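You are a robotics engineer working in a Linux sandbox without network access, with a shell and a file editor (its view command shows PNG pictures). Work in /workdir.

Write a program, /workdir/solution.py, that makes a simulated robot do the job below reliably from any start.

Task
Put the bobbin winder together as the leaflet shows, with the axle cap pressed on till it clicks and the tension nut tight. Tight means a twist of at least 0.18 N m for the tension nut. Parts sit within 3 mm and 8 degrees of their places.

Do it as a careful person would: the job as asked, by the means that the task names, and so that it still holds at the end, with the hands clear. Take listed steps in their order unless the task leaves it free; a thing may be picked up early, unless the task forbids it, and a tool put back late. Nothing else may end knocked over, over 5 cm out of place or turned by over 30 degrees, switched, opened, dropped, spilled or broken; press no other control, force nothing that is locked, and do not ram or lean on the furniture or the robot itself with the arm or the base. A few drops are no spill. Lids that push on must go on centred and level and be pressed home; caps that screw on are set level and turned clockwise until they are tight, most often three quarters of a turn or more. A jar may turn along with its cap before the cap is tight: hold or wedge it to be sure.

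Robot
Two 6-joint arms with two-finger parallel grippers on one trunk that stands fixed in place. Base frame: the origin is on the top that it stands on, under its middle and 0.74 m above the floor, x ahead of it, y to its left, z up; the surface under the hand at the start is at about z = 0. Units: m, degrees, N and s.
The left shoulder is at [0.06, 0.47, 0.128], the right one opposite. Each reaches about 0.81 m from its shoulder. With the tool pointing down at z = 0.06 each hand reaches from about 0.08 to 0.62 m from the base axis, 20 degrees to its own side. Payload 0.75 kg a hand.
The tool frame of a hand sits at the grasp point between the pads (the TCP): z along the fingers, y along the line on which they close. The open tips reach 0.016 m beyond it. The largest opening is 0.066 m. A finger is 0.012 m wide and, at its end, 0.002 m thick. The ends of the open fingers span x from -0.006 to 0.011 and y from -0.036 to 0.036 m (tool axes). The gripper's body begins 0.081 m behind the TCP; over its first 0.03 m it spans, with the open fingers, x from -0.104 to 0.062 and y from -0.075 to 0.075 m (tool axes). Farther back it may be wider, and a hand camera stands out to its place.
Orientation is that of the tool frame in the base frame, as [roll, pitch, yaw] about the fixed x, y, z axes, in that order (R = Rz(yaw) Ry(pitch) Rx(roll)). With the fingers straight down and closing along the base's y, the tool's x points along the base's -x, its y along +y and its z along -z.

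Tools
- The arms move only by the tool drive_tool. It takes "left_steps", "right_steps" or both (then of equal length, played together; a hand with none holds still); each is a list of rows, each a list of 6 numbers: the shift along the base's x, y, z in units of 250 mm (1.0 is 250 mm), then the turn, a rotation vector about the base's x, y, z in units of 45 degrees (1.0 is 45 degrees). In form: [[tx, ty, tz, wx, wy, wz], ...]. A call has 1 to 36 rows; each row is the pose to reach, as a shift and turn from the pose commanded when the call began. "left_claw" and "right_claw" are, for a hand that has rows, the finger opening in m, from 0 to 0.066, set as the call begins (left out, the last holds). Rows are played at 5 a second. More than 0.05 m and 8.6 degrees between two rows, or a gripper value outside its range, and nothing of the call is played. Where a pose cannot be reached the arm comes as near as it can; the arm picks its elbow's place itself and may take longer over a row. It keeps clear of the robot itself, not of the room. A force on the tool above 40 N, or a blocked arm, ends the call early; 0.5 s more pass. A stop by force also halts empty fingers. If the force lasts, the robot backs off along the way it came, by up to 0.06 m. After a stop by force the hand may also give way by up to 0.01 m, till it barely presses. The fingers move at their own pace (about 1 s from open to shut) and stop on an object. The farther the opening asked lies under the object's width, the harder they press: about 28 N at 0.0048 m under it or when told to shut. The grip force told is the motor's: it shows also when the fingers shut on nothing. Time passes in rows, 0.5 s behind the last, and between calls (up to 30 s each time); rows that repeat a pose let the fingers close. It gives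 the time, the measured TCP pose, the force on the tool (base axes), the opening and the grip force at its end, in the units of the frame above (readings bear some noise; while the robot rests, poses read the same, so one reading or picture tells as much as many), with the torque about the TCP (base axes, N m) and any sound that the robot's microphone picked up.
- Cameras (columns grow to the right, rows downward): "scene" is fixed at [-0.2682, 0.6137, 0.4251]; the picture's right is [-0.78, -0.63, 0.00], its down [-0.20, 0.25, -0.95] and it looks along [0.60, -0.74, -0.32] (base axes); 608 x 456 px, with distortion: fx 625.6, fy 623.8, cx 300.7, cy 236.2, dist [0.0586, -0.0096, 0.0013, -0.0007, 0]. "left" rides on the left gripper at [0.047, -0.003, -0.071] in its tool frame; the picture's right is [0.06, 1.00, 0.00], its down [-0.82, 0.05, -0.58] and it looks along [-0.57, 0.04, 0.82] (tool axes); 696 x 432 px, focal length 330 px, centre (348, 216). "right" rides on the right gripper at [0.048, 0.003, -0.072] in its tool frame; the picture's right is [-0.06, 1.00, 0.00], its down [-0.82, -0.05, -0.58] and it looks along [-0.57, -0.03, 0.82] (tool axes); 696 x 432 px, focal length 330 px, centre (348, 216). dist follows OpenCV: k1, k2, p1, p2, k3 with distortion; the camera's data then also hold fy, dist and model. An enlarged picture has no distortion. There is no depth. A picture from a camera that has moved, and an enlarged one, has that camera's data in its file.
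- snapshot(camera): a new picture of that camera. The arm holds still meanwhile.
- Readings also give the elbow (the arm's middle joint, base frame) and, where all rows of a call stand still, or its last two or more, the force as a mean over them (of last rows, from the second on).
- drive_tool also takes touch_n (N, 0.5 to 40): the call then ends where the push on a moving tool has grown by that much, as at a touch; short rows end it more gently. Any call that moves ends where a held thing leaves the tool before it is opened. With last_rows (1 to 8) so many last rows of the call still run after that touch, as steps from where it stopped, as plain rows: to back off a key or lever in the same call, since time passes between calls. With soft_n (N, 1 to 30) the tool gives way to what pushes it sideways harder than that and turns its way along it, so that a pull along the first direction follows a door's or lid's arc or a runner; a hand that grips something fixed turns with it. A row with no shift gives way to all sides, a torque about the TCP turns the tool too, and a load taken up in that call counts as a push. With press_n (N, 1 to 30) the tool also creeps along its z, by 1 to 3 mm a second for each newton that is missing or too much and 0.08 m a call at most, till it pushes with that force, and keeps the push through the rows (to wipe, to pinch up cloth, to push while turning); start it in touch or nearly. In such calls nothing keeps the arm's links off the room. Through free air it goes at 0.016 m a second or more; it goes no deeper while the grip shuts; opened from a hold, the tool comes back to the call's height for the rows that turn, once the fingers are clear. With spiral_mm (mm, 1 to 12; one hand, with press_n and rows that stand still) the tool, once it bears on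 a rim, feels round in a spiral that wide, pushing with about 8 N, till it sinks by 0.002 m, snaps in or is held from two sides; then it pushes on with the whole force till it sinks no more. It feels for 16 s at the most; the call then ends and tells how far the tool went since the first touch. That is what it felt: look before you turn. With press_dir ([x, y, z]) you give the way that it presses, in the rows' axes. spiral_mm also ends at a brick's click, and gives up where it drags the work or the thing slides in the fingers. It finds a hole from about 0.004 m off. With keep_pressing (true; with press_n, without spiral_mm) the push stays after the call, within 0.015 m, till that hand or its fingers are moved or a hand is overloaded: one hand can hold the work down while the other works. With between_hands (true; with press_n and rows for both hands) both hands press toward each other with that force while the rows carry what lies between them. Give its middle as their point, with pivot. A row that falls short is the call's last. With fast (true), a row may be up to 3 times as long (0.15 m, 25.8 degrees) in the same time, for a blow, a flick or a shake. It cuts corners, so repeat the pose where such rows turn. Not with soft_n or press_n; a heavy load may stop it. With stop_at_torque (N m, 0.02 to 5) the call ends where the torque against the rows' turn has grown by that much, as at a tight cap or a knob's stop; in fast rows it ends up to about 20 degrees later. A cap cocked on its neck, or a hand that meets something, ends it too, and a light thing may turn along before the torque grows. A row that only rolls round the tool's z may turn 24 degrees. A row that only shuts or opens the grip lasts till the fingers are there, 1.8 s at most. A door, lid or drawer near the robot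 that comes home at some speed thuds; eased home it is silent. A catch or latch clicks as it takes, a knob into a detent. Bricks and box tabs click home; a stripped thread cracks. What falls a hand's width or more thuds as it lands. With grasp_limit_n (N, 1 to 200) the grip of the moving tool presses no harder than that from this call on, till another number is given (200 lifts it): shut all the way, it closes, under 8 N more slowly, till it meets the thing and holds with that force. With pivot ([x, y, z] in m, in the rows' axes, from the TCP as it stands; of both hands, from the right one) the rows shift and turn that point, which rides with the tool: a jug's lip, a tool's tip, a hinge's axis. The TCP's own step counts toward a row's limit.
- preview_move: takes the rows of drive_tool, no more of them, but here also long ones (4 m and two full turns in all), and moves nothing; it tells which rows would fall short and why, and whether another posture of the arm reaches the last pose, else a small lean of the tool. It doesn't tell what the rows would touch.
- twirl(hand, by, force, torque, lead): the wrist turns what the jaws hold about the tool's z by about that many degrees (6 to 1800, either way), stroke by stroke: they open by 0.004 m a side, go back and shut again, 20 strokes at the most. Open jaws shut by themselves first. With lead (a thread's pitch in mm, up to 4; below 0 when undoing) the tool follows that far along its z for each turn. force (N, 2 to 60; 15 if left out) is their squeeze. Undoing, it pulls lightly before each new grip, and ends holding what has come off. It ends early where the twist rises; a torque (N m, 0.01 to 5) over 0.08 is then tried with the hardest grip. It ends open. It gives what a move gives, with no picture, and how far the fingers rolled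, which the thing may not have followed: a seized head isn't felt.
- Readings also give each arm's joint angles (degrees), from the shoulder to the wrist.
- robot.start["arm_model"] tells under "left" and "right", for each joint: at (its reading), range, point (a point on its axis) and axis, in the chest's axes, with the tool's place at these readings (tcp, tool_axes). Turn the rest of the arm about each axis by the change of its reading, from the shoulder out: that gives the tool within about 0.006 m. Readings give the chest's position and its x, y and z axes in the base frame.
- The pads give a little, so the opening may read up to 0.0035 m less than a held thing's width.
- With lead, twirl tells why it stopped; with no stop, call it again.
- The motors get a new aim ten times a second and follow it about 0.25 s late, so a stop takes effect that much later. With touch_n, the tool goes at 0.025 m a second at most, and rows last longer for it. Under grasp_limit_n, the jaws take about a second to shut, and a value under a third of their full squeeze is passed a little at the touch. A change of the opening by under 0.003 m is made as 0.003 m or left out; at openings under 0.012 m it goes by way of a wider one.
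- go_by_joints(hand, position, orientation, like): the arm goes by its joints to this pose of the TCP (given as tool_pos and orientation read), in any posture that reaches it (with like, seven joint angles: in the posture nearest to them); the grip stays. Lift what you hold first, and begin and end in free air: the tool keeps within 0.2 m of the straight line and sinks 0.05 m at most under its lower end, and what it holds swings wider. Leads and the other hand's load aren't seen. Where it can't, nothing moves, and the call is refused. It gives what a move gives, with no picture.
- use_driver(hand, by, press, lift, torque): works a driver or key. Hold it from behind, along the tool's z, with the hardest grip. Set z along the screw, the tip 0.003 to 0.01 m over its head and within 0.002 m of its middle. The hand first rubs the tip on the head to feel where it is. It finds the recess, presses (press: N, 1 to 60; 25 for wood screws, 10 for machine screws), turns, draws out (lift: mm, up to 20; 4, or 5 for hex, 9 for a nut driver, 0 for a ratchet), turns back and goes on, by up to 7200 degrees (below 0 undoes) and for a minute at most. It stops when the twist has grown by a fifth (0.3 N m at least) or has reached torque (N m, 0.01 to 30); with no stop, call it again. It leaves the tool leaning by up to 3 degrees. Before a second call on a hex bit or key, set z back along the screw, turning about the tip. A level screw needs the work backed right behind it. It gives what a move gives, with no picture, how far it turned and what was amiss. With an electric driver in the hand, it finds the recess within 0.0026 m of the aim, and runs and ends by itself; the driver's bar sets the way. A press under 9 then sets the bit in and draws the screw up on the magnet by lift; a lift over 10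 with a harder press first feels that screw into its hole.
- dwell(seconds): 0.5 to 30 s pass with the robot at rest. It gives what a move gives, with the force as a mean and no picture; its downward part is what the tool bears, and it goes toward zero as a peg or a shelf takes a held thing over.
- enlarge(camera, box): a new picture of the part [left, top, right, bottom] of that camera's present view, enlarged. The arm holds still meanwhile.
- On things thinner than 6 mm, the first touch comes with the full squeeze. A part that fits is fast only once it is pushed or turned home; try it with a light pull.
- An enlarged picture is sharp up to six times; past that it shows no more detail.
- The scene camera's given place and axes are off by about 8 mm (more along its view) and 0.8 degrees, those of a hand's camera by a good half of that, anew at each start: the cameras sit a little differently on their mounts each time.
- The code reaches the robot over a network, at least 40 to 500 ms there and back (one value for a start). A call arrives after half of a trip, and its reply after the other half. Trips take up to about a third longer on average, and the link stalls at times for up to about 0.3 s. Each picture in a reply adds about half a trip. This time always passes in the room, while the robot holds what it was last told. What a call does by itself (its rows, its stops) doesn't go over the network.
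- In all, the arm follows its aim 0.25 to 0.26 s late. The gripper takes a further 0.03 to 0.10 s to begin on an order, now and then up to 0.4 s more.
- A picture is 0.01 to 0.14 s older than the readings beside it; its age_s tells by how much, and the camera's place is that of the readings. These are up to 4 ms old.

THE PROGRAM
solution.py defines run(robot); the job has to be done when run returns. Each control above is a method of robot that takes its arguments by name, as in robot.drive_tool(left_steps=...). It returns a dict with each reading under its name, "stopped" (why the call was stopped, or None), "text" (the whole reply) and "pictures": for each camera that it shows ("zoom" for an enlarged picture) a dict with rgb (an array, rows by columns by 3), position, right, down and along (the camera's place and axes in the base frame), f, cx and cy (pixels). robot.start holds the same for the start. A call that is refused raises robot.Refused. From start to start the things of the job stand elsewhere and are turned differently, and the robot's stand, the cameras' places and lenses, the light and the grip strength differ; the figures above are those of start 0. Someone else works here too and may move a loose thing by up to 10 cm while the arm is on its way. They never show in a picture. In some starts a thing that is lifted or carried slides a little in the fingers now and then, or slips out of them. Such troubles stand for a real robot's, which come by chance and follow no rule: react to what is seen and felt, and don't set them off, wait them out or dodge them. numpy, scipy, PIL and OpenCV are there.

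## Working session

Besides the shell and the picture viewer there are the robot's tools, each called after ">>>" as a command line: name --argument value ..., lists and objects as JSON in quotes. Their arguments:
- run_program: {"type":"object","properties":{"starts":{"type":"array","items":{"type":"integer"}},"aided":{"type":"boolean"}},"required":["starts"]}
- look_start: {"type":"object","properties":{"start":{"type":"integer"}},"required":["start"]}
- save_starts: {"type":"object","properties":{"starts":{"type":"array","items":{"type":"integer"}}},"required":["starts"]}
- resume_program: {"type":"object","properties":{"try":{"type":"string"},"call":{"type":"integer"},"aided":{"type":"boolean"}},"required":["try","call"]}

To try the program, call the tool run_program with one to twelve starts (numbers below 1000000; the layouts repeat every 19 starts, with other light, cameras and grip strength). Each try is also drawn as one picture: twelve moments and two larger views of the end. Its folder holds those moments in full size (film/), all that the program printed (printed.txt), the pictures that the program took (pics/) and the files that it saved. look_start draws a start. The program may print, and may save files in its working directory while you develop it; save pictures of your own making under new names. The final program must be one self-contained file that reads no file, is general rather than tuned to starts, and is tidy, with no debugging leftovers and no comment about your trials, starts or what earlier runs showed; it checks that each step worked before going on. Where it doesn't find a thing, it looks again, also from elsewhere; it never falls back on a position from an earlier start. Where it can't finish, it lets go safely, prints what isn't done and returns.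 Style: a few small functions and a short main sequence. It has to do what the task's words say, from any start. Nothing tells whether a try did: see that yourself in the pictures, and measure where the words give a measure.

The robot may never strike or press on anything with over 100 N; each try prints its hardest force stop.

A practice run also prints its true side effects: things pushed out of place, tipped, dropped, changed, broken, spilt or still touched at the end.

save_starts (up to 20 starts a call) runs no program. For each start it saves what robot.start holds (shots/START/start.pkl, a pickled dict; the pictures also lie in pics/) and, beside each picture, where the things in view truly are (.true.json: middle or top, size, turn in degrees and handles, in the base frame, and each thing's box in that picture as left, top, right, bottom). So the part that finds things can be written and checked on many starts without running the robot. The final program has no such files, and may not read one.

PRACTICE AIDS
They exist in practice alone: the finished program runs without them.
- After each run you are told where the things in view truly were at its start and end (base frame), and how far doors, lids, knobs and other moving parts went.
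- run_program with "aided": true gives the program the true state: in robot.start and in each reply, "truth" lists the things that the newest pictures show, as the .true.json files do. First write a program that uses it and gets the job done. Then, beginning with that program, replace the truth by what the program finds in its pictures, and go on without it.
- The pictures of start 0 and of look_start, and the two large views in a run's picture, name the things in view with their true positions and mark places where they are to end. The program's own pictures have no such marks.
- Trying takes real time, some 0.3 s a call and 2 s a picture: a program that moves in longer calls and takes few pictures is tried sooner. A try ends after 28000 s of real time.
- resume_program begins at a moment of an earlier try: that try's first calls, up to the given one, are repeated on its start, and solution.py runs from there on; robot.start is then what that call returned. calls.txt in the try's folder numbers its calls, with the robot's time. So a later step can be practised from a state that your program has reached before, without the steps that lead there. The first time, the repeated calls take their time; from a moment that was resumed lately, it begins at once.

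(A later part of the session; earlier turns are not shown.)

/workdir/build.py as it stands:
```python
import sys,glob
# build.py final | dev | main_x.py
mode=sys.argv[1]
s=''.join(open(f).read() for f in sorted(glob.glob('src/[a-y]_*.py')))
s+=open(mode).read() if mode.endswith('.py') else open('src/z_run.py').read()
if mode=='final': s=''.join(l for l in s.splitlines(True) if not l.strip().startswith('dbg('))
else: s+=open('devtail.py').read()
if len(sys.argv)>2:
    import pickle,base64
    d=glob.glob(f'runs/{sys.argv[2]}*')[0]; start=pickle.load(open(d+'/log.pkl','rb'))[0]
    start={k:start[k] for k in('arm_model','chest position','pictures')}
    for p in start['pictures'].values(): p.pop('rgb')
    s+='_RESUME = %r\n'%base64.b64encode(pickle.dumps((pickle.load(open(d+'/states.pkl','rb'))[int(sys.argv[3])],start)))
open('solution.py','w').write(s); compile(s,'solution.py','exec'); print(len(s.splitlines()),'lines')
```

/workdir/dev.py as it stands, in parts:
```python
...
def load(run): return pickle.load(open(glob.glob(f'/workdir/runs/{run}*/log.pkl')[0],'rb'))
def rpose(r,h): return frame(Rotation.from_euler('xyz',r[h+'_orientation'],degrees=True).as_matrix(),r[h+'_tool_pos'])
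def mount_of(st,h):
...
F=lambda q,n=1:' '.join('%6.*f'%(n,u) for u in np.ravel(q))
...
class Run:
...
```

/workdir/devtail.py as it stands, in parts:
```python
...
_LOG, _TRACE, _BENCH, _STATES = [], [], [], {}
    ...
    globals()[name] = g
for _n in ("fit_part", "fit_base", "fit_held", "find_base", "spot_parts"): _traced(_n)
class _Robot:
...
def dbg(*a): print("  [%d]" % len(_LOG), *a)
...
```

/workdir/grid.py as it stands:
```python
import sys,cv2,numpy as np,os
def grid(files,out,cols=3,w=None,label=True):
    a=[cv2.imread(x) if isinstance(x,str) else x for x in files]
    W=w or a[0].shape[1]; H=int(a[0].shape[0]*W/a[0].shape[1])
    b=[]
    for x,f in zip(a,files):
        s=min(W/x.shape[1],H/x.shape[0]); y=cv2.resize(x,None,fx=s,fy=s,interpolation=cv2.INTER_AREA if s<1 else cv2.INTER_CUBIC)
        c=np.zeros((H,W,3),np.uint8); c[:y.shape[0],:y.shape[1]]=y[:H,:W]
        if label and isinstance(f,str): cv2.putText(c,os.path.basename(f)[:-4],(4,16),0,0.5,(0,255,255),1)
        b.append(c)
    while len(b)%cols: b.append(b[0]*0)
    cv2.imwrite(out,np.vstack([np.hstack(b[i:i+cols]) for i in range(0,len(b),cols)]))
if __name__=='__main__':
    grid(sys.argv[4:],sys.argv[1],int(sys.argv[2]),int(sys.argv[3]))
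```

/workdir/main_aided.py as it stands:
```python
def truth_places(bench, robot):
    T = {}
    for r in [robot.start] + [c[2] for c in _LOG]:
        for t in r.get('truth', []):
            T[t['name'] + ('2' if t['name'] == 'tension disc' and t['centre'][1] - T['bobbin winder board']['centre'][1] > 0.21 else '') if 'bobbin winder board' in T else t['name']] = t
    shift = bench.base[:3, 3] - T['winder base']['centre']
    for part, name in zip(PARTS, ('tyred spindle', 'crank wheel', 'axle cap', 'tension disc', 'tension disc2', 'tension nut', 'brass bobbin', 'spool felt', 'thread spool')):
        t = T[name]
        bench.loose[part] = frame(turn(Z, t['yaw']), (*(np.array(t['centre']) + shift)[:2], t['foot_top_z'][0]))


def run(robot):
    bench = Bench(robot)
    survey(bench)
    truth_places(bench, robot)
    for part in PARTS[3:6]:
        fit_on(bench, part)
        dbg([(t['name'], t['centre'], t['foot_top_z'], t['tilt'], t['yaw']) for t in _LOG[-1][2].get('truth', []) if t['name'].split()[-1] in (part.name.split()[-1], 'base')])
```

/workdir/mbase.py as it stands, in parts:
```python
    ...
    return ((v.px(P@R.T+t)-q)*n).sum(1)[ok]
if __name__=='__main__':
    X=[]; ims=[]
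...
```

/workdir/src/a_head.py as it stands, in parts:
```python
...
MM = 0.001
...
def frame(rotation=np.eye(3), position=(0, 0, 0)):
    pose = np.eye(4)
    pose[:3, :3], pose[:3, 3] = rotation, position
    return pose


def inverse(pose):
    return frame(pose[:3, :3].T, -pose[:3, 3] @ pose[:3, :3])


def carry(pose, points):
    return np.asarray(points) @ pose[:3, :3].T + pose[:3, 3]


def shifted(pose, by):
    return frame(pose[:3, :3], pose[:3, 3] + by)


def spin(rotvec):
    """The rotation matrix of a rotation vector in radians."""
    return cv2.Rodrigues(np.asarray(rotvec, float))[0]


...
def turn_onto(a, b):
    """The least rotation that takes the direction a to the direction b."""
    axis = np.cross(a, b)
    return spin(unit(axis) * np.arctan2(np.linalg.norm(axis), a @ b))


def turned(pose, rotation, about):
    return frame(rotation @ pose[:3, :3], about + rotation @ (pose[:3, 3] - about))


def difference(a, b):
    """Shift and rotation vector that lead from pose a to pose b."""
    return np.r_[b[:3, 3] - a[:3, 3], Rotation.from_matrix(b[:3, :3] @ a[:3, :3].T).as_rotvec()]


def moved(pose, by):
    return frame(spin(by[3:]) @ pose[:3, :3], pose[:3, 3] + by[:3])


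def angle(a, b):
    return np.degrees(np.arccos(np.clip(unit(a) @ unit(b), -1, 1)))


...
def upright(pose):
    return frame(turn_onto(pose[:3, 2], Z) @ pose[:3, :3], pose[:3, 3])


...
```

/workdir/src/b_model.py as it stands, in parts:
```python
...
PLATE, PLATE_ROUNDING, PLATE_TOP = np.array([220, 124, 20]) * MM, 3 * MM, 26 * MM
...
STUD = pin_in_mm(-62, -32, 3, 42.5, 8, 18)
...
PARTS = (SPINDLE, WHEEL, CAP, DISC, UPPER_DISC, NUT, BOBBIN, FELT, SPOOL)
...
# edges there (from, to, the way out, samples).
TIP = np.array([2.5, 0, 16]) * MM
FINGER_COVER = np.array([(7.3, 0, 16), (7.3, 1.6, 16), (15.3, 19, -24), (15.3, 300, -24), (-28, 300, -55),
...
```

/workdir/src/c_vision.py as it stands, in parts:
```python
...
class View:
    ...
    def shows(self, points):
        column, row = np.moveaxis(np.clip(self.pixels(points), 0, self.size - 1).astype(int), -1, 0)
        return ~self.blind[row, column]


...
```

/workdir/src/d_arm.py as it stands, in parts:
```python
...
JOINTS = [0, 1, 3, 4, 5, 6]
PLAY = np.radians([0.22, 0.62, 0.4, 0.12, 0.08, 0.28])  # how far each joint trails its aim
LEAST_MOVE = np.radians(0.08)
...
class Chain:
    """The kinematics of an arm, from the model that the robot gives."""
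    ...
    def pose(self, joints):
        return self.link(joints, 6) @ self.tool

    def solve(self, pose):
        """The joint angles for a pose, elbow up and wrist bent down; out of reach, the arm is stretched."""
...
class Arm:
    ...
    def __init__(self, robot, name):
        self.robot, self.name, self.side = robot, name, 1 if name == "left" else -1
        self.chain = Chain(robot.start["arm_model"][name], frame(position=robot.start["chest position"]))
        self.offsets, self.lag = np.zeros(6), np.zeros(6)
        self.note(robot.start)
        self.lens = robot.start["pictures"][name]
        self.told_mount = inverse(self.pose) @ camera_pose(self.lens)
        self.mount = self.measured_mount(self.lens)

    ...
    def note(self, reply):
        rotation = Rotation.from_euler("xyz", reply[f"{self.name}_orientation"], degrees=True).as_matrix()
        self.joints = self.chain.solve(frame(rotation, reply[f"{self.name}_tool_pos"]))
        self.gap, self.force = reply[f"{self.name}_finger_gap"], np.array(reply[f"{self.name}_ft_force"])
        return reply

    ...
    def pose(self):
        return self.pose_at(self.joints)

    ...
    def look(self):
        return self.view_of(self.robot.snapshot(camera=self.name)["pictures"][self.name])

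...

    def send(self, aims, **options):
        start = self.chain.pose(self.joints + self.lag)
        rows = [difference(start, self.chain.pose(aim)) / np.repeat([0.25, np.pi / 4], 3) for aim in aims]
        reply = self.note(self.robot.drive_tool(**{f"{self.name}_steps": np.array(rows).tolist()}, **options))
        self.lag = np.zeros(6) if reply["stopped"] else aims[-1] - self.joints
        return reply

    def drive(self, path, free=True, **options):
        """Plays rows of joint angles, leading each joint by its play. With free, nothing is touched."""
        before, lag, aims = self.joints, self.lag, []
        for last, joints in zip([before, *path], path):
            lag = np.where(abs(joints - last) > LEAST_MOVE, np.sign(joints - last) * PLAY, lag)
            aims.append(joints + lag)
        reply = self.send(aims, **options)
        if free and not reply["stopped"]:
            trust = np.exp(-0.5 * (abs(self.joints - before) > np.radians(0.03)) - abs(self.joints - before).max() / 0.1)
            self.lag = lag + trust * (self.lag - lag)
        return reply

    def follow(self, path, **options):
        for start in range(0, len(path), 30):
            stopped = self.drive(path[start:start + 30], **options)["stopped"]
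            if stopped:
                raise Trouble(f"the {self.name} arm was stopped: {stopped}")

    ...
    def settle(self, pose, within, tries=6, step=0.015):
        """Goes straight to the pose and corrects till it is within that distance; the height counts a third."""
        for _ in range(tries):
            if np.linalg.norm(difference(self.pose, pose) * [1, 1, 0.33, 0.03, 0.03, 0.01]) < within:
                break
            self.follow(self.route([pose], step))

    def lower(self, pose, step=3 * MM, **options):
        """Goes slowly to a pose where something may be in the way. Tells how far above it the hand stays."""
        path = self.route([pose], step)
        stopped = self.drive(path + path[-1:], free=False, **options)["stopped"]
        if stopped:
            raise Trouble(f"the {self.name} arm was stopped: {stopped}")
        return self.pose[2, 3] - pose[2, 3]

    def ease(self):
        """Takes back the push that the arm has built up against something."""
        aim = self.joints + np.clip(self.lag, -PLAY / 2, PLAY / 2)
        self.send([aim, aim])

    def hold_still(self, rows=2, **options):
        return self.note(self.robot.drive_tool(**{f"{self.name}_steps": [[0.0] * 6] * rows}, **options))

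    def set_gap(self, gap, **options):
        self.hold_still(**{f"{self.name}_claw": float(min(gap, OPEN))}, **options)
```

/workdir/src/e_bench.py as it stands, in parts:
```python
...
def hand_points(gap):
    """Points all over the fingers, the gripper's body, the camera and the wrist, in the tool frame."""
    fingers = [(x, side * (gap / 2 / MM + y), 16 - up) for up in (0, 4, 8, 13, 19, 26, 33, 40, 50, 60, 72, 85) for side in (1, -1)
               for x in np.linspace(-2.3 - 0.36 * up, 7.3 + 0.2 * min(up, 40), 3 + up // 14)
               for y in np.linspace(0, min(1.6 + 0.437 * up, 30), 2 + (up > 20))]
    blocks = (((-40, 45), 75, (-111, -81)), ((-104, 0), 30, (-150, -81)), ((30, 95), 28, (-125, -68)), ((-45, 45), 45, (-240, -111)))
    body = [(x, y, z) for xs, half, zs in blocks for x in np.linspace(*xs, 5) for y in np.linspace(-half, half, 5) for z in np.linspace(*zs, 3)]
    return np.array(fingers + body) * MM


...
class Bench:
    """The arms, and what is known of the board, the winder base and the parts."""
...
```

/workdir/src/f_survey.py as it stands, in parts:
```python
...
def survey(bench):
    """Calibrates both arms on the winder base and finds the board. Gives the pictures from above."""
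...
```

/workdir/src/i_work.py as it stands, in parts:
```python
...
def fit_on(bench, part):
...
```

>>> resume_program --try "019_start17" --call 102 --aided true

```text
start 17: the program ran to its end; ended at 318 s after 93 calls; force stops 0; side effects: bw nut is still touched; picture: runs/021_start17/film.png
truly, at the start (base frame, m): winder base middle [0.292, -0.072, 0.042], turned -90.0 degrees; crank wheel middle [0.363, -0.245, 0.027], turned 94.0 degrees; tyred spindle middle [0.195, -0.085, 0.027], turned -158.0 degrees; brass bobbin middle [0.222, -0.242, 0.02], turned -90.0 degrees; tension disc middle [0.292, 0.178, 0.016], turned -90.0 degrees; tension disc middle [0.292, 0.108, 0.016], turned -90.0 degrees; spool felt middle [0.367, 0.178, 0.017], turned -90.0 degrees; thread spool middle [0.419, -0.048, 0.034], turned 59.0 degrees; axle cap middle [0.196, -0.042, 0.014], turned -9.0 degrees; tension nut middle [0.269, 0.225, 0.014], turned -98.0 degrees; bobbin winder board middle [0.292, -0.072, 0.009], turned -90.0 degrees; bobbin winder leaflet middle [0.579, -0.096, 0.133], turned -89.0 degrees
truly, at the end (base frame, m): winder base middle [0.303, -0.063, 0.042], turned -97.0 degrees; crank wheel middle [0.363, -0.246, 0.027], turned 94.0 degrees; tyred spindle middle [0.195, -0.086, 0.027], turned -158.0 degrees; brass bobbin middle [0.222, -0.243, 0.02], turned -90.0 degrees; tension disc middle [0.278, 0.002, 0.05], turned -125.0 degrees; tension disc middle [0.278, 0.003, 0.046], turned -117.0 degrees; spool felt middle [0.367, 0.177, 0.017], turned -90.0 degrees; thread spool middle [0.419, -0.049, 0.034], turned 59.0 degrees; axle cap middle [0.196, -0.043, 0.014], turned -9.0 degrees; tension nut middle [0.278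, 0.002, 0.061], turned 112.0 degrees; bobbin winder board middle [0.292, -0.073, 0.009], turned -90.0 degrees; blue toddler t-shirt middle [0.339, -0.556, 0.032], its own corners (two of the hem, then the upper outer ends) [[0.418, -0.551, 0.001], [0.346, -0.56, 0.001], [0.29, -0.458, 0.001], [0.394, -0.633, 0.001]], the middle of its top edge [0.255, -0.533, 0.005], 20% lying open; bobbin winder leaflet middle [0.579, -0.096, 0.133], turned -89.0 degrees
turn off -1.0 1.1 33.9 j6 -150.8 -1.6 F 5.2 -12.9 2.9 T 0.08 gap 24.5  [([0.292, -0.071], -90.0), (0.062, 68.0)]
  [74] measure tension nut moved -0.6 2.7 -0.3 tilt 1.3 share 0.67 123
  [74] height 30.01
  [75] shut off -0.1 -0.6 33.0 j6 148.2 0.1 F 2.5 -9.2 -0.3 T 0.13 gap 24.5  [([0.292, -0.071], -90.0), (0.062, 68.0)]
  [76] turn off -1.1 -2.5 32.5 j6 96.9 0.5 F -7.8 13.6 1.6 T 0.1 gap 24.5  [([0.292, -0.071], -90.0), (0.062, 17.0)]
  [77] turn off -3.1 -2.9 32.4 j6 46.8 0.6 F -7.3 20.2 1.1 T 0.11 gap 24.5  [([0.292, -0.071], -90.0), (0.062, -34.0)]
  [78] turn off -4.7 -1.4 32.7 j6 -2.2 -0.1 F -7.4 16.0 -0.5 T 0.16 gap 24.5  [([0.292, -0.071], -90.0), (0.062, -83.0)]
  [79] turn off -4.4 0.7 32.9 j6 -51.5 -0.6 F 1.8 -5.3 0.7 T 0.15 gap 24.5  [([0.292, -0.071], -90.0), (0.062, -134.0)]
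  [80] turn off -2.8 1.9 32.7 j6 -100.7 -1.4 F 2.5 -7.7 3.0 T 0.1 gap 24.5  [([0.292, -0.071], -90.0), (0.061, 176.0)]
  [81] turn off -0.8 1.6 32.4 j6 -150.7 -1.5 F 5.1 -12.7 2.5 T 0.1 gap 24.5  [([0.292, -0.071], -90.0), (0.061, 126.0)]
  [82] still off -0.8 1.6 32.4 j6 -150.7 -1.5 F 4.9 -12.4 1.4 T 0.07 gap 24.5  [([0.292, -0.071], -90.0), (0.061, 126.0)]
  [83] more off -1.8 0.9 32.5 j6 -152.7 -1.2 F -6.3 11.9 -4.2 T 0.14 gap 24.5  [([0.292, -0.07], -90.0), (0.061, 124.0)]
  [84] still off -1.9 0.9 32.5 j6 -152.9 -1.2 F -6.0 11.6 -4.1 T 0.14 gap 24.5  [([0.292, -0.07], -90.0), (0.061, 124.0)]
  [85] more off -5.2 4.6 32.7 j6 -155.2 -1.0 F -2.3 2.6 -2.2 T 0.14 gap 24.5  [([0.294, -0.068], -91.0), (0.061, 121.0)]
  [86] still off -5.2 4.7 32.6 j6 -155.2 -1.0 F -1.2 -1.5 1.0 T 0.15 gap 24.5  [([0.294, -0.068], -91.0), (0.061, 121.0)]
  [87] more off -7.3 7.3 33.2 j6 -157.2 -1.2 F -3.9 6.8 -4.2 T 0.14 gap 24.8  [([0.295, -0.066], -92.0), (0.061, 119.0)]
  [88] still off -7.4 7.5 33.2 j6 -157.4 -1.2 F -3.0 5.6 -4.2 T 0.12 gap 24.8  [([0.295, -0.066], -92.0), (0.061, 119.0)]
  [89] more off -9.2 11.9 33.4 j6 -159.1 -1.5 F -0.6 -1.0 -0.2 T 0.15 gap 24.8  [([0.298, -0.065], -94.0), (0.061, 117.0)]
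  [90] still off -9.3 12.1 33.4 j6 -159.3 -1.5 F -1.8 -0.1 0.4 T 0.11 gap 24.8  [([0.298, -0.065], -94.0), (0.061, 117.0)]
  [91] more off -10.7 15.8 33.7 j6 -161.2 -1.3 F 0.8 -5.1 -0.5 T 0.08 gap 24.8  [([0.3, -0.064], -95.0), (0.061, 114.0)]
  [92] still off -10.7 15.9 33.5 j6 -161.2 -1.3 F 0.6 -3.7 0.3 T 0.1 gap 24.8  [([0.3, -0.064], -95.0), (0.061, 114.0)]
  [93] more off -12.3 19.5 34.0 j6 -163.1 -1.3 F -0.1 -1.6 -1.4 T 0.1 gap 25.2  [([0.303, -0.063], -97.0), (0.061, 112.0)]
```

```bash
cd /workdir && cut -c1-250 runs/021_start17/printed.txt | head -70
```

```text
  [2] down off -0.4 -0.4 33.4 j6 -7.4 -0.4 F 2.7 -4.3 9.9 T 0.0 gap 24.8  [([0.292, -0.072], -90.0), (0.065, -166.0)]
  [10] measure tension nut moved -0.7 1.9 0.4 tilt 1.0 share 0.67 124
  [10] height 32.89
  [11] shut off 0.3 -1.0 33.6 j6 149.4 -0.4 F 5.8 -14.6 0.0 T 0.02 gap 24.8  [([0.292, -0.072], -90.0), (0.065, -165.0)]
  [12] turn off -0.3 -2.0 33.6 j6 98.7 0.4 F -6.4 12.8 0.7 T 0.1 gap 24.8  [([0.292, -0.072], -90.0), (0.065, 144.0)]
  [13] turn off -2.4 -2.1 33.8 j6 48.7 0.5 F -5.0 13.3 -3.0 T 0.17 gap 24.8  [([0.292, -0.072], -90.0), (0.065, 94.0)]
  [14] turn off -3.6 -1.2 33.9 j6 -0.4 -0.2 F -6.2 14.4 -3.4 T 0.16 gap 24.5  [([0.292, -0.072], -90.0), (0.065, 43.0)]
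  [15] turn off -3.3 0.2 34.1 j6 -49.5 -0.9 F -4.1 6.3 -0.4 T 0.11 gap 24.5  [([0.292, -0.072], -90.0), (0.065, -8.0)]
  [16] turn off -2.1 1.1 34.2 j6 -98.5 -1.8 F 5.7 -15.2 0.8 T 0.12 gap 24.8  [([0.292, -0.072], -90.0), (0.065, -59.0)]
  [17] turn off -0.6 1.2 34.2 j6 -148.6 -1.9 F 4.6 -14.5 0.4 T 0.1 gap 24.5  [([0.292, -0.072], -90.0), (0.065, -110.0)]
  [26] measure tension nut moved -0.8 3.0 -1.0 tilt 1.2 share 0.66 123
  [26] height 31.91
  [27] shut off -0.0 -1.0 35.9 j6 146.9 0.3 F 1.7 -3.8 5.2 T -0.09 gap 24.5  [([0.292, -0.071], -90.0), (0.065, -110.0)]
  [28] turn off -1.3 -2.5 35.4 j6 96.0 0.5 F -9.8 18.8 0.4 T 0.09 gap 24.5  [([0.292, -0.071], -90.0), (0.064, -161.0)]
  [29] turn off -3.3 -2.9 35.4 j6 46.0 0.7 F -5.5 13.0 4.5 T 0.1 gap 24.5  [([0.292, -0.071], -90.0), (0.064, 147.0)]
  [30] turn off -4.8 -1.4 35.6 j6 -3.3 0.1 F -7.8 17.7 -5.5 T 0.14 gap 24.5  [([0.292, -0.071], -90.0), (0.064, 96.0)]
  [31] turn off -4.2 0.6 35.8 j6 -52.1 -0.8 F 3.6 -9.9 3.1 T 0.1 gap 24.5  [([0.292, -0.071], -90.0), (0.064, 46.0)]
  [32] turn off -2.7 1.8 35.6 j6 -101.2 -1.6 F 3.0 -11.3 2.3 T 0.12 gap 24.5  [([0.292, -0.071], -90.0), (0.064, -4.0)]
  [33] turn off -0.8 1.5 35.2 j6 -151.5 -1.5 F 3.8 -12.8 1.7 T 0.13 gap 24.5  [([0.292, -0.071], -90.0), (0.064, -55.0)]
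  [44] measure tension nut moved -0.1 3.1 -0.3 tilt 1.1 share 0.68 126
  [44] height 31.57
  [45] shut off 0.2 -0.6 32.6 j6 147.4 -0.2 F 6.1 -14.7 0.3 T 0.11 gap 24.8  [([0.292, -0.071], -90.0), (0.064, -44.0)]
  [46] turn off -1.1 -2.5 32.2 j6 97.0 0.2 F -8.9 18.0 0.1 T 0.11 gap 24.8  [([0.292, -0.071], -90.0), (0.064, -93.0)]
  [47] turn off -3.3 -3.2 32.6 j6 46.8 0.5 F -8.1 19.0 -7.5 T 0.1 gap 24.8  [([0.292, -0.071], -90.0), (0.064, -144.0)]
  [48] turn off -5.1 -1.4 32.7 j6 -2.6 0.1 F -4.3 9.1 -0.4 T 0.15 gap 24.8  [([0.292, -0.071], -90.0), (0.063, 166.0)]
  [49] turn off -4.8 0.8 32.8 j6 -51.2 -1.0 F 1.0 -1.0 0.9 T 0.12 gap 24.8  [([0.292, -0.071], -90.0), (0.063, 116.0)]
  [50] turn off -3.1 2.0 32.5 j6 -100.9 -1.3 F 3.5 -6.9 -0.1 T 0.13 gap 25.2  [([0.292, -0.071], -90.0), (0.063, 65.0)]
  [51] turn off -0.8 1.8 32.0 j6 -150.7 -1.7 F 5.4 -12.8 0.2 T 0.12 gap 24.8  [([0.292, -0.071], -90.0), (0.063, 15.0)]
  [59] measure tension nut moved -0.2 2.8 -1.2 tilt 1.0 share 0.63 116
  [59] height 30.37
  [60] shut off -0.1 -0.3 34.3 j6 147.8 0.1 F 5.4 -12.5 0.0 T -0.04 gap 24.8  [([0.292, -0.071], -90.0), (0.063, 14.0)]
  [61] turn off -1.2 -1.8 34.2 j6 96.9 0.3 F -1.5 6.1 5.9 T 0.06 gap 24.8  [([0.292, -0.071], -90.0), (0.063, -37.0)]
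  [62] turn off -2.7 -2.0 34.1 j6 46.7 0.6 F -8.0 17.8 -1.0 T 0.12 gap 24.8  [([0.292, -0.071], -90.0), (0.063, -88.0)]
  [63] turn off -3.7 -1.1 34.3 j6 -2.6 0.1 F -4.7 14.3 -0.8 T 0.09 gap 24.5  [([0.292, -0.071], -90.0), (0.063, -138.0)]
  [64] turn off -3.6 0.6 34.5 j6 -51.2 -1.0 F -2.2 7.4 1.2 T 0.13 gap 24.8  [([0.292, -0.071], -90.0), (0.062, 171.0)]
  [65] turn off -2.5 1.5 34.3 j6 -100.8 -1.5 F 3.5 -9.0 2.3 T 0.13 gap 24.8  [([0.292, -0.071], -90.0), (0.062, 120.0)]
  [66] turn off -1.0 1.1 33.9 j6 -150.8 -1.6 F 5.2 -12.9 2.9 T 0.08 gap 24.5  [([0.292, -0.071], -90.0), (0.062, 68.0)]
  [74] measure tension nut moved -0.6 2.7 -0.3 tilt 1.3 share 0.67 123
  [74] height 30.01
  [75] shut off -0.1 -0.6 33.0 j6 148.2 0.1 F 2.5 -9.2 -0.3 T 0.13 gap 24.5  [([0.292, -0.071], -90.0), (0.062, 68.0)]
  [76] turn off -1.1 -2.5 32.5 j6 96.9 0.5 F -7.8 13.6 1.6 T 0.1 gap 24.5  [([0.292, -0.071], -90.0), (0.062, 17.0)]
  [77] turn off -3.1 -2.9 32.4 j6 46.8 0.6 F -7.3 20.2 1.1 T 0.11 gap 24.5  [([0.292, -0.071], -90.0), (0.062, -34.0)]
  [78] turn off -4.7 -1.4 32.7 j6 -2.2 -0.1 F -7.4 16.0 -0.5 T 0.16 gap 24.5  [([0.292, -0.071], -90.0), (0.062, -83.0)]
  [79] turn off -4.4 0.7 32.9 j6 -51.5 -0.6 F 1.8 -5.3 0.7 T 0.15 gap 24.5  [([0.292, -0.071], -90.0), (0.062, -134.0)]
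  [80] turn off -2.8 1.9 32.7 j6 -100.7 -1.4 F 2.5 -7.7 3.0 T 0.1 gap 24.5  [([0.292, -0.071], -90.0), (0.061, 176.0)]
  [81] turn off -0.8 1.6 32.4 j6 -150.7 -1.5 F 5.1 -12.7 2.5 T 0.1 gap 24.5  [([0.292, -0.071], -90.0), (0.061, 126.0)]
  [82] still off -0.8 1.6 32.4 j6 -150.7 -1.5 F 4.9 -12.4 1.4 T 0.07 gap 24.5  [([0.292, -0.071], -90.0), (0.061, 126.0)]
  [83] more off -1.8 0.9 32.5 j6 -152.7 -1.2 F -6.3 11.9 -4.2 T 0.14 gap 24.5  [([0.292, -0.07], -90.0), (0.061, 124.0)]
  [84] still off -1.9 0.9 32.5 j6 -152.9 -1.2 F -6.0 11.6 -4.1 T 0.14 gap 24.5  [([0.292, -0.07], -90.0), (0.061, 124.0)]
  [85] more off -5.2 4.6 32.7 j6 -155.2 -1.0 F -2.3 2.6 -2.2 T 0.14 gap 24.5  [([0.294, -0.068], -91.0), (0.061, 121.0)]
  [86] still off -5.2 4.7 32.6 j6 -155.2 -1.0 F -1.2 -1.5 1.0 T 0.15 gap 24.5  [([0.294, -0.068], -91.0), (0.061, 121.0)]
  [87] more off -7.3 7.3 33.2 j6 -157.2 -1.2 F -3.9 6.8 -4.2 T 0.14 gap 24.8  [([0.295, -0.066], -92.0), (0.061, 119.0)]
  [88] still off -7.4 7.5 33.2 j6 -157.4 -1.2 F -3.0 5.6 -4.2 T 0.12 gap 24.8  [([0.295, -0.066], -92.0), (0.061, 119.0)]
  [89] more off -9.2 11.9 33.4 j6 -159.1 -1.5 F -0.6 -1.0 -0.2 T 0.15 gap 24.8  [([0.298, -0.065], -94.0), (0.061, 117.0)]
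  [90] still off -9.3 12.1 33.4 j6 -159.3 -1.5 F -1.8 -0.1 0.4 T 0.11 gap 24.8  [([0.298, -0.065], -94.0), (0.061, 117.0)]
  [91] more off -10.7 15.8 33.7 j6 -161.2 -1.3 F 0.8 -5.1 -0.5 T 0.08 gap 24.8  [([0.3, -0.064], -95.0), (0.061, 114.0)]
  [92] still off -10.7 15.9 33.5 j6 -161.2 -1.3 F 0.6 -3.7 0.3 T 0.1 gap 24.8  [([0.3, -0.064], -95.0), (0.061, 114.0)]
  [93] more off -12.3 19.5 34.0 j6 -163.1 -1.3 F -0.1 -1.6 -1.4 T 0.1 gap 25.2  [([0.303, -0.063], -97.0), (0.061, 112.0)]
```

```bash
cd /workdir && cat > an20.py <<'EOF'
from dev import *
def jac(ch,q):
    P=ch.pose(q); return np.array([difference(P,ch.pose(q+1e-5*e))/1e-5 for e in np.eye(6)]).T
st0=load('019')[0]; ch=Chain(st0['arm_model']['left'],frame(position=st0['chest position']))
for run in ('021','019'):
    st,log,tr=load(run); S=pickle.load(open(glob.glob(f'runs/{run}*/states.pkl')[0],'rb'))
    R=[]
    for n,(c,k,r) in enumerate(log,1):
        if c=='drive_tool' and 'left_steps' in k and n in S:
            a=S[n]['arms'][0]; q=a['joints']; tau=-jac(ch,q).T@np.r_[r['left_ft_force'],r['left_wrist_torque']]
            R.append(np.r_[n,np.degrees(a['lag']),tau])
    R=np.array(R)
    if run=='021':
        for x in list(R[9:16])+list(R[-13:]): print(int(x[0]),F(x[1:7],2),'|',F(x[7:],2))
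    for j in range(6):
        A=np.c_[R[:,1+j],np.ones(len(R))]; c=np.linalg.lstsq(A,R[:,7+j],rcond=None)[0]; print(run,'joint',j,F(c,3),'resid',F((A@c-R[:,7+j]).std(),3),'sd tau',F(R[:,7+j].std(),3))
EOF
python3 an20.py
```

```text
12   0.24   0.42   0.06  -1.44  -0.74   0.40 |  -0.49  -0.21  -3.34  -0.04  -2.74  -0.09
13   0.87  -1.97   2.09  -1.96  -3.60   0.46 |   0.36  -2.14  -4.32   0.19  -2.71  -0.16
14   0.64  -3.07   4.84  -1.05  -5.83  -0.20 |  -0.03  -2.26  -4.55   0.08  -2.83  -0.14
15   0.05  -3.40   5.46   0.67  -6.25  -0.85 |  -0.66  -0.24  -1.60  -0.15  -1.15  -0.10
16  -0.68  -2.65   4.18   1.71  -4.59  -1.82 |  -0.06   1.01   4.09  -0.17   3.05  -0.13
17  -0.79  -1.54   2.24   1.82  -2.17  -1.91 |  -0.49   0.77   3.82  -0.32   2.87  -0.11
18  -0.51  -0.64   0.75   1.14  -1.03  -0.75 |  -0.29  -2.10  -4.23  -0.45  -2.43   0.06
80  -0.23  -2.72   4.57   1.78  -5.16  -1.37 |  -0.19   2.01   2.94  -0.23   1.65  -0.10
81  -0.77  -1.48   2.35   1.93  -2.35  -1.54 |   0.09   1.80   4.07  -0.11   2.56  -0.10
82  -0.77  -1.48   2.35   1.93  -2.35  -1.54 |   0.02   1.19   3.63  -0.08   2.47  -0.07
83  -0.76  -0.74   0.63   1.78  -0.64  -1.24 |  -0.59  -2.46  -4.29  -0.31  -2.30  -0.13
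84  -0.76  -0.74   0.63   1.78  -0.64  -1.24 |  -0.50  -2.39  -4.16  -0.34  -2.22  -0.13
85  -0.77  -0.89   0.65   1.11  -0.83  -1.01 |  -0.45  -1.02  -1.20  -0.69  -0.37  -0.14
86  -0.77  -0.89   0.65   1.11  -0.83  -1.01 |  -0.72   0.86   0.83  -0.79   0.48  -0.15
87  -0.95  -0.88   0.44   1.10  -0.51  -1.18 |  -0.36  -2.12  -2.78  -0.64  -1.10  -0.15
88  -0.95  -0.88   0.44   1.10  -0.51  -1.18 |  -0.19  -2.10  -2.45  -0.60  -0.86  -0.12
89  -0.97  -0.73   0.55   1.14  -0.38  -1.53 |  -0.34   0.11   0.30  -0.64   0.32  -0.15
90  -0.97  -0.73   0.55   1.14  -0.38  -1.53 |  -0.77   0.41   0.19  -0.74   0.11  -0.12
91  -1.05  -0.70   0.51   1.01  -0.41  -1.25 |  -0.60   0.03   1.18  -0.66   1.05  -0.08
92  -1.05  -0.70   0.51   1.01  -0.41  -1.25 |  -0.39   0.41   1.09  -0.54   0.80  -0.10
021 joint 0  0.243 -0.045 resid  0.357 sd tau  0.377
021 joint 1  0.142 -0.141 resid  1.695 sd tau  1.701
021 joint 2 -0.037 -0.088 resid  3.174 sd tau  3.175
021 joint 3 -0.113 -0.055 resid  0.229 sd tau  0.257
021 joint 4  0.270  0.479 resid  2.073 sd tau  2.150
021 joint 5  0.057 -0.020 resid  0.080 sd tau  0.089
019 joint 0  0.620 -0.072 resid  0.337 sd tau  0.360
019 joint 1  1.206 -0.307 resid  1.365 sd tau  1.582
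019 joint 2  4.689  0.308 resid  1.691 sd tau  2.535
019 joint 3 -0.257  0.032 resid  0.155 sd tau  0.158
019 joint 4  0.085 -0.073 resid  1.611 sd tau  1.611
019 joint 5  0.149  0.008 resid  0.057 sd tau  0.069
```

```bash
cd /workdir && cat > an21.py <<'EOF'
from dev import *
st0=load('019')[0]; ch=Chain(st0['arm_model']['left'],frame(position=st0['chest position']))
run='021'
st,log,tr=load(run); S=pickle.load(open(glob.glob(f'runs/{run}*/states.pkl')[0],'rb'))
for n,(c,k,r) in enumerate(log,1):
    if c=='drive_tool' and (n<22 or 81<n<88):
        a=S[n]['arms'][0]; q=a['joints']; d=difference(ch.pose(q),ch.pose(q+a['lag']))
        print(n,len(k['left_steps']),F(np.array(k['left_steps'][-1])*np.repeat([250,45],3)),'| q',F(np.array(r['left_joint angles'])[JOINTS]),'| aim-act',F(d[:3]*1e3),F(np.degrees(d[3:])))
EOF
python3 an21.py
```

```text
2 4    0.0    0.0   -7.0    0.0    0.4    0.1 | q   67.2   35.9   64.9    2.6   77.1   -7.3 | aim-act   -1.9    0.9  -10.1    0.8    0.8   -0.3
3 2    1.6    0.0    6.2   -0.4   -0.6    0.2 | q   67.2   35.9   64.9    2.6   77.1   -7.3 | aim-act   -0.4    1.0   -4.0    0.4    0.2   -0.1
4 2    0.0    0.0    0.0    0.0    0.0    0.0 | q   67.2   35.9   64.9    2.6   77.3   -7.3 | aim-act   -0.4    1.0   -4.0    0.4    0.2   -0.1
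5 27    1.4    6.0   -2.8    6.0    6.2  157.8 | q   67.1   38.3   61.3    2.1   82.8  150.1 | aim-act    0.4    3.0   -7.6    1.0    0.5    0.5
6 1    1.6   -3.2   15.0   -5.6   -1.5   -0.3 | q   66.8   35.2   65.5    3.3   76.7  149.5 | aim-act    0.9    2.3    3.0   -0.2   -0.0   -0.0
7 1   -0.5    3.5   -2.3    0.8   -0.1   -0.1 | q   66.8   35.1   66.2    3.1   76.5  149.5 | aim-act    1.1    2.8    3.4    0.1   -0.2   -0.1
8 1   -0.5    0.5   -0.2    0.2    0.0    0.6 | q   66.8   35.0   66.2    2.9   77.3  149.7 | aim-act    1.0    1.2    3.3   -0.3   -0.2    0.3
9 1   -0.6   -1.8   -0.2   -0.5    0.1   -0.6 | q   66.8   35.0   66.5    3.1   76.3  149.7 | aim-act    0.1    1.4    3.6   -0.2    0.0   -0.3
11 2    0.0    0.0    0.0    0.0    0.0    0.0 | q   66.8   35.0   66.6    3.2   76.3  149.4 | aim-act    0.1    1.4    3.6   -0.2    0.0   -0.3
12 10    4.3   -2.7   -8.0   -1.0   -2.7  -49.8 | q   66.3   35.6   65.4    4.4   77.5   98.8 | aim-act    3.3   -0.6   -4.4    0.4   -1.4   -0.1
13 10   -1.9   -4.6   11.4   -2.6   -3.4  -50.2 | q   66.1   37.4   62.3    4.9   80.7   48.7 | aim-act    0.9   -4.7    7.0   -2.4   -3.2   -0.5
14 10   -2.9    1.7   -4.2   -0.7   -2.8  -49.9 | q   66.5   38.7   59.9    3.9   83.2   -0.3 | aim-act   -1.3   -2.2    3.0   -3.3   -2.6   -0.7
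15 10   -2.1    0.2   -0.0   -1.5   -2.8  -49.9 | q   67.3   38.8   59.8    2.2   83.4  -49.5 | aim-act   -2.1   -1.7    3.0   -4.1   -1.1   -0.5
16 10    1.7    2.9    0.0   -1.7   -2.6  -49.4 | q   67.7   37.6   61.9    1.4   81.4  -98.5 | aim-act    0.4    0.3    3.0   -3.5    0.3   -0.7
17 10    0.5    2.1   -0.0   -1.7   -2.9  -49.9 | q   67.7   36.0   64.6    1.2   78.5 -148.5 | aim-act    0.6    1.4    2.7   -2.1    1.0   -0.7
18 2   -0.0   -0.7   -0.9    1.9   -1.0    0.7 | q   68.1   36.4   63.9    0.2   79.6 -147.9 | aim-act    1.1   -0.4    2.0   -1.3    0.7   -0.0
19 2    0.0    0.0    0.0    0.0    0.0    0.0 | q   68.1   36.4   63.6   -0.6   80.3 -147.4 | aim-act    1.0   -0.4    1.9   -1.3    0.7   -0.0
20 30    3.3   -7.3    5.7    2.8    7.4  177.8 | q   66.6   38.1   58.6    3.9   83.0   28.1 | aim-act    2.4   -1.4    7.9   -1.0   -0.3    0.5
21 20   -6.6   10.5  -15.6    4.7    5.5  118.2 | q   66.9   36.3   66.5    2.6   77.2  147.1 | aim-act   -1.8    0.3    3.5   -0.2   -0.2    0.0
82 2    0.0    0.0    0.0    0.0    0.0    0.0 | q   67.7   36.1   64.8    1.2   78.3 -150.6 | aim-act    0.1    1.2    1.6   -2.1    1.1   -0.3
83 1    0.1   -0.1    2.2    0.9    0.3   -1.8 | q   67.6   36.1   64.8    1.3   78.7 -152.7 | aim-act    0.9    0.2    3.7   -1.4    1.3   -0.1
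84 2    0.0    0.0    0.0    0.0    0.0    0.0 | q   67.5   36.2   64.7    1.5   78.7 -153.0 | aim-act    0.9    0.2    3.7   -1.4    1.3   -0.1
85 1    5.8    3.6    0.9    0.9   -1.8   -2.4 | q   67.5   36.2   64.6    0.2   79.4 -155.1 | aim-act    3.2    0.5    4.7   -1.4    0.6   -0.0
86 2    0.0    0.0    0.0    0.0    0.0    0.0 | q   67.5   36.2   64.6    0.2   79.4 -155.2 | aim-act    3.2    0.5    4.7   -1.4    0.6   -0.0
87 1    3.6    3.0    1.2    0.8   -1.1   -2.5 | q   67.7   36.2   64.6   -1.1   79.7 -157.3 | aim-act    4.6    1.4    5.7   -1.3    0.6   -0.0
```

```bash
cd /workdir && cat > an22.py <<'EOF'
from dev import *
import sys
def series(run,h,eps):
    st,log,tr=D[run]; ch=CH[run,h]
    C=moved(rpose(st,h),eps); out=[]; last=ch.solve(rpose(st,h))
    for n,(c,k,r) in enumerate(log,1):
        if c=='twirl': break
        if c=='drive_tool' and h+'_steps' in k:
            if r['stopped']: break
            rows=np.array(k[h+'_steps'])*np.repeat([.25,np.pi/4],3)
            prev=ch.solve(moved(C,rows[-2])) if len(rows)>1 else ch.solve(C)
            C=moved(C,rows[-1]); q=ch.solve(rpose(r,h)); a=ch.solve(C)
            if abs(rows).max()>0: out.append(np.r_[n,np.degrees(a-q),np.degrees(q),np.degrees(q-last),r[h+'_grasp_force']])
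            last=q
    return np.array(out)
D={r:load(r) for r in('016','017','019','015_start14','015_start10')}
CH={(r,h):Chain(D[r][0]['arm_model'][h],frame(position=D[r][0]['chest position'])) for r in D for h in('left','right')}
if __name__=='__main__':
  for run in D:
    for h in('left','right'):
        def res(x):
            s=series(run,h,np.r_[0,0,0,x]); l=s[:,1:7]; return (l-l.mean(0)).ravel()
        x=least_squares(res,np.zeros(3),x_scale=.01,loss='soft_l1').x
        s0=series(run,h,np.zeros(6)); s=series(run,h,np.r_[0,0,0,x])
        R=(moved(rpose(D[run][0],h),np.r_[0,0,0,x]))
        print(run,h[0],D[run][0][h+'_orientation'],'->',F(Rotation.from_matrix(R[:3,:3]).as_euler('xyz',degrees=True)),'sd0',F(s0[:,1:7].std(0)),'sd',F(s[:,1:7].std(0)),'mean',F(s[:,1:7].mean(0)))
EOF
python3 an22.py
```

```text
016 l [179.0, -0.8, 179.8] -> -180.0    0.3 -156.7 sd0    0.3    1.2    1.3    0.4    1.0    0.5 sd    0.3    0.7    0.6    0.2    0.3    0.5 mean   -0.1   -0.4    0.3    0.2   -1.4   23.4
016 r [-179.0, -0.9, -179.4] ->  179.7    0.2 -175.4 sd0    0.4    1.4    1.5    0.7    1.4    0.6 sd    0.3    1.0    0.7    0.2    0.3    0.5 mean    0.0   -0.1    1.0    0.1   -2.2   -4.1
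017 l [179.0, -0.8, 179.8] -> -179.9    0.4 -167.9 sd0    0.3    1.0    1.2    0.4    1.0    0.5 sd    0.3    0.7    0.5    0.2    0.3    0.4 mean    0.0   -0.3    0.4    0.1   -1.6   12.2
017 r [-179.0, -0.9, -179.4] ->  179.8    0.0   55.4 sd0    0.4    0.8    1.3    0.6    1.4    0.7 sd    0.3    0.5    0.6    0.3    0.2    0.7 mean   -0.0   -1.3    2.2    0.0   -2.4  125.5
019 l [179.2, -0.9, 179.8] ->  179.9    0.1  147.3 sd0    0.3    1.1    1.2    0.4    1.0    0.4 sd    0.2    0.8    0.7    0.2    0.3    0.3 mean    0.0   -0.6    0.7    0.0   -1.5  -32.5
019 r [-179.0, -0.8, -179.5] ->  179.8   -0.1   50.0 sd0    0.3    0.7    1.2    0.6    1.4    0.5 sd    0.3    0.5    0.4    0.2    0.2    0.4 mean   -0.2   -1.1    1.7    0.2   -1.8  130.5
015_start14 l [179.5, -1.0, 179.9] -> -180.0   -0.1  134.8 sd0    0.3    0.4    0.9    0.6    0.9    0.7 sd    0.3    0.4    0.2    0.3    0.3    0.6 mean    0.3   -1.6    1.3   -0.2   -1.3  -44.6
015_start14 r [-179.0, -0.8, -179.4] ->  179.9    0.1   47.2 sd0    0.4    0.7    1.3    0.6    1.4    0.7 sd    0.3    0.6    0.5    0.3    0.2    0.6 mean    0.0   -1.3    2.1   -0.1   -2.3  133.7
015_start10 l [179.1, -0.8, 179.8] -> -179.7    0.2 -174.8 sd0    0.5    0.9    1.4    0.7    1.3    0.7 sd    0.3    0.4    0.5    0.2    0.2    0.5 mean    0.0   -0.9    1.3    0.0   -1.7    5.6
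015_start10 r [-179.1, -0.8, -179.7] ->  179.9    0.1   99.1 sd0    0.3    0.9    1.1    0.6    1.2    0.5 sd    0.3    0.4    0.4    0.1    0.2    0.5 mean   -0.1   -1.1    1.4    0.1   -1.6   81.2
```

```bash
cd /workdir
python3 - <<'EOF'
s=open('src/d_arm.py').read()
s=s.replace('''        self.offsets, self.lag = np.zeros(6), np.zeros(6)
        self.note(robot.start)
''','''        self.offsets, self.lag = np.zeros(6), np.zeros(6)
        self.note(robot.start)
        self.command = frame(turn_onto(self.pose[:3, 2], -Z) @ self.pose[:3, :3], self.pose[:3, 3])
        self.sag = self.chain.solve(self.command) - self.joints
''')
a=s.index('    def send('); b=s.index('    def follow')
s=s[:a]+'''    def send(self, aims, **options):
        """Plays rows of joint angles. Each joint ends short of its command by its sag and its lag."""
        poses = [self.chain.pose(aim + self.sag) for aim in aims]
        rows = [difference(self.command, pose) / np.repeat([0.25, np.pi / 4], 3) for pose in poses]
        reply = self.note(self.robot.drive_tool(**{f"{self.name}_steps": np.array(rows).tolist()}, **options))
        self.command = self.chain.pose(self.joints + self.sag) if reply["stopped"] else poses[-1]
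        self.lag = self.chain.solve(self.command) - self.sag - self.joints
        return reply

    def drive(self, path, free=True, **options):
        """Leads each joint along the path by its play. With free, nothing is touched, so the sag shows."""
        before, lag, aims = self.joints, self.lag, []
        for last, joints in zip([before, *path], path):
            lag = np.where(abs(joints - last) > LEAST_MOVE, np.sign(joints - last) * PLAY, lag)
            aims.append(joints + lag)
        reply = self.send(aims, **options)
        if free and not reply["stopped"]:
            way = abs(self.joints - before)
            sagged = (self.lag - lag) * (1 - np.exp(-0.5 * (way > np.radians(0.03)) - way.max() / 0.1))
            self.sag, self.lag = self.sag + sagged, self.lag - sagged
        return reply

'''+s[b:]
open('src/d_arm.py','w').write(s)
EOF
cat > an23.py <<'EOF'
from dev import *
for name in ('015_start3','015_start14','015_start10','019_start17'):
    r=Run(name); sight=[]; CH={h:Chain(r.start['arm_model'][h],frame(position=r.start['chest position'])) for h in('left','right')}
    for nm,n,a,k,res,t in r.trace:
        if nm=='fit_base' and n<=33 and a[2]==0.015 and res[1]>0.7 and res[2]>=100:
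            v=a[0][0]; h=v['cam']; sight.append((h,CH[h].solve(v['tool']),inverse(v['tool'])@v['camera'],inverse(v['camera'])@res[0],res[3],res[0]))
    start=upright(sight[-1][5]); T={t['name']:t for t in r.start['truth']}['winder base']
    for free in (1e-6,0.003):
        doubts=np.r_[np.tile(np.r_[np.radians([1.5,.7,.7,2.5,2.5,2.5,.4,.4,.4]),[free]*3],2),.05,.05,.2]
        noise=np.diag(np.repeat([.5*MM,np.radians(.15)],3)**2); W=[np.linalg.inv(np.linalg.cholesky(s[4]+noise)) for s in sight]
        def err(u):
            x=u*doubts; B=frame(spin(x[26]*Z)@start[:3,:3],(*(start[:2,3]+x[24:26]),PLATE_TOP)); o=[u]
            for w,(h,q,m,b,_,_) in zip(W,sight):
                y=x[:12] if h=='left' else x[12:24]
                o.append(w@difference(B,CH[h].pose(q+y[:6])@shifted(turned(m,spin(y[6:9]),TIP),y[9:])@b))
            err.B=B
            return np.concatenate(o)
        s=least_squares(err,np.zeros(27),loss='soft_l1',f_scale=2.); x=s.x*doubts; e=err(s.x); sd=np.sqrt(np.diag(np.linalg.inv(s.jac.T@s.jac)))*doubts
        print(name,'rms',F(e[27:].std(),2),'shift',F(x[9:12]*1e3),'|',F(x[21:24]*1e3),'sd',F(sd[9:12]*1e3),'base err',F((err.B[:2,3]-T['centre'][:2])*1e3),'tilt',F(np.degrees(np.r_[x[6:8],x[18:20]])))
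EOF
python3 an23.py
```

```text
015_start3 rms   0.92 shift    0.0    0.0    0.0 |   -0.0   -0.0    0.0 sd    0.0    0.0    0.0 base err    4.9   -1.3 tilt   -0.1    0.1   -0.1    0.1
015_start3 rms   0.90 shift    0.2    0.2    0.2 |   -0.2   -0.6    0.5 sd    0.4    0.4    0.8 base err    5.4   -1.0 tilt   -0.1    0.1   -0.2    0.2
015_start14 rms   0.86 shift    0.0   -0.0    0.0 |    0.0    0.0    0.0 sd    0.0    0.0    0.0 base err    1.2    4.3 tilt    0.3    0.5   -0.3    0.5
015_start14 rms   0.65 shift    1.1   -0.3    0.8 |    1.0    0.7   -1.0 sd    0.4    0.4    1.1 base err    0.6    4.1 tilt    0.3    0.3   -0.3    0.4
015_start10 rms   1.14 shift    0.0   -0.0   -0.0 |    0.0    0.0    0.0 sd    0.0    0.0    0.0 base err    4.1    2.6 tilt    0.1    0.3   -0.1    0.0
015_start10 rms   0.94 shift    1.0   -0.2   -1.3 |    1.6    0.1   -2.0 sd    0.4    0.4    0.8 base err    5.3    3.0 tilt    0.1    0.1   -0.0   -0.2
019_start17 rms   0.71 shift    0.0    0.0    0.0 |    0.0   -0.0   -0.0 sd    0.0    0.0    0.0 base err   -6.3    0.2 tilt   -0.1    0.2   -0.2    0.2
019_start17 rms   0.69 shift    0.1    0.2    0.4 |    0.3   -0.3   -0.3 sd    0.4    0.4    0.9 base err   -6.1    0.2 tilt   -0.1    0.2   -0.2    0.2
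```

```bash
cd /workdir && python3 - <<'EOF'
s=open('src/b_model.py').read()
s=s.replace("TIP = np.array([2.5, 0, 16])","TIP = np.array([3, 0, 16])").replace("(7.3,","(7.8,").replace("(-2.3,","(-1.8,").replace("(11.3,","(11.8,").replace("(-13,","(-12.5,").replace("(15.3,","(15.8,")
open('src/b_model.py','w').write(s)
s=open('src/e_bench.py').read()
s=s.replace("np.linspace(-2.3 - 0.36 * up, 7.3 + 0.2","np.linspace(-1.8 - 0.36 * up, 7.8 + 0.2")
open('src/e_bench.py','w').write(s)
s=open('src/d_arm.py').read()
s=s.replace('''    def ease(self):''','''    def roll(self, to, step, **options):
        """Turns the last joint alone to this angle, by step degrees a row. Tells why it was stopped, if it was."""
        while True:
            aim = self.joints + self.lag
            way = to - np.degrees(aim[5])
            if abs(way) < 0.1:
                return None
            angles = np.linspace(0, np.clip(way, -34 * step, 34 * step).clip(-175, 175), int(min(abs(way), 175, 34 * step) / step) + 2)[1:]
            stopped = self.send([aim + np.radians([0, 0, 0, 0, 0, by]) for by in angles], **options)["stopped"]
            if stopped:
                return stopped

    def ease(self):''')
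open('src/d_arm.py','w').write(s)
EOF
cat > main_t.py <<'EOF'
exec_part = None
def run(robot):
    bench = Bench(robot)
    survey(bench)
    truth_places(bench, robot)
    for part in PARTS[3:6]:
        fit_on(bench, part)
    arm = bench.arms[0]
    arm.look()
    def rep(tag):
        r = _LOG[-1][2]
        T = [(t['centre'][2] if 'nut' in t['name'] else t['centre'][:2], t['yaw']) for t in r.get('truth', []) if t['name'] in ('tension nut', 'winder base')]
        extra = [l for l in r['text'].splitlines() if not l.startswith(('left', 'right', 'chest', 'clock'))]
        dbg(tag, 'off', F((carry(inverse(bench.base), carry(arm.pose, TIP * Z)) - STUD.foot) * 1e3), 'tilt', F(angle(arm.pose[:3, 2], -Z)), 'j6', F(np.degrees([arm.joints[5], arm.lag[5]])), 'T', r['left_wrist_torque'][2], 'gap', F(arm.gap * 1e3), extra or '', T)
    def grip_at(tips):
        return frame(turn_onto(arm.pose[:3, 2], -Z) @ arm.pose[:3, :3], carry(bench.base, STUD.foot + (tips + TIP[2]) * Z))
    arm.lower(grip_at(0.031)); rep('down')
    arm.ease(); arm.set_gap(0.036); arm.settle(grip_at(0.030), 0.6 * MM)
    for stroke in range(12):
        arm.roll(160, 20); rep('back')
        arm.set_gap(0)
        stopped = arm.roll(-160, 12, stop_at_torque=0.12); rep('turned')
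        if stopped: break
        arm.set_gap(0.034)
    for k in range(2):
        arm.hold_still(); rep('still')
    arm.set_gap(0.034); rep('open'); arm.roll(100, 20); rep('back'); arm.set_gap(0); rep('shut')
    for k in range(24):
        arm.roll(np.degrees(arm.joints[5] + arm.lag[5]) - (1.5 if k < 12 else 4), 2); rep('more')
EOF
sed -n '1,/^def run/p' main_aided.py | head -n -1 > truthp.py; cat truthp.py main_t.py > main_t2.py; python3 build.py main_t2.py
```

```text
1204 lines
```

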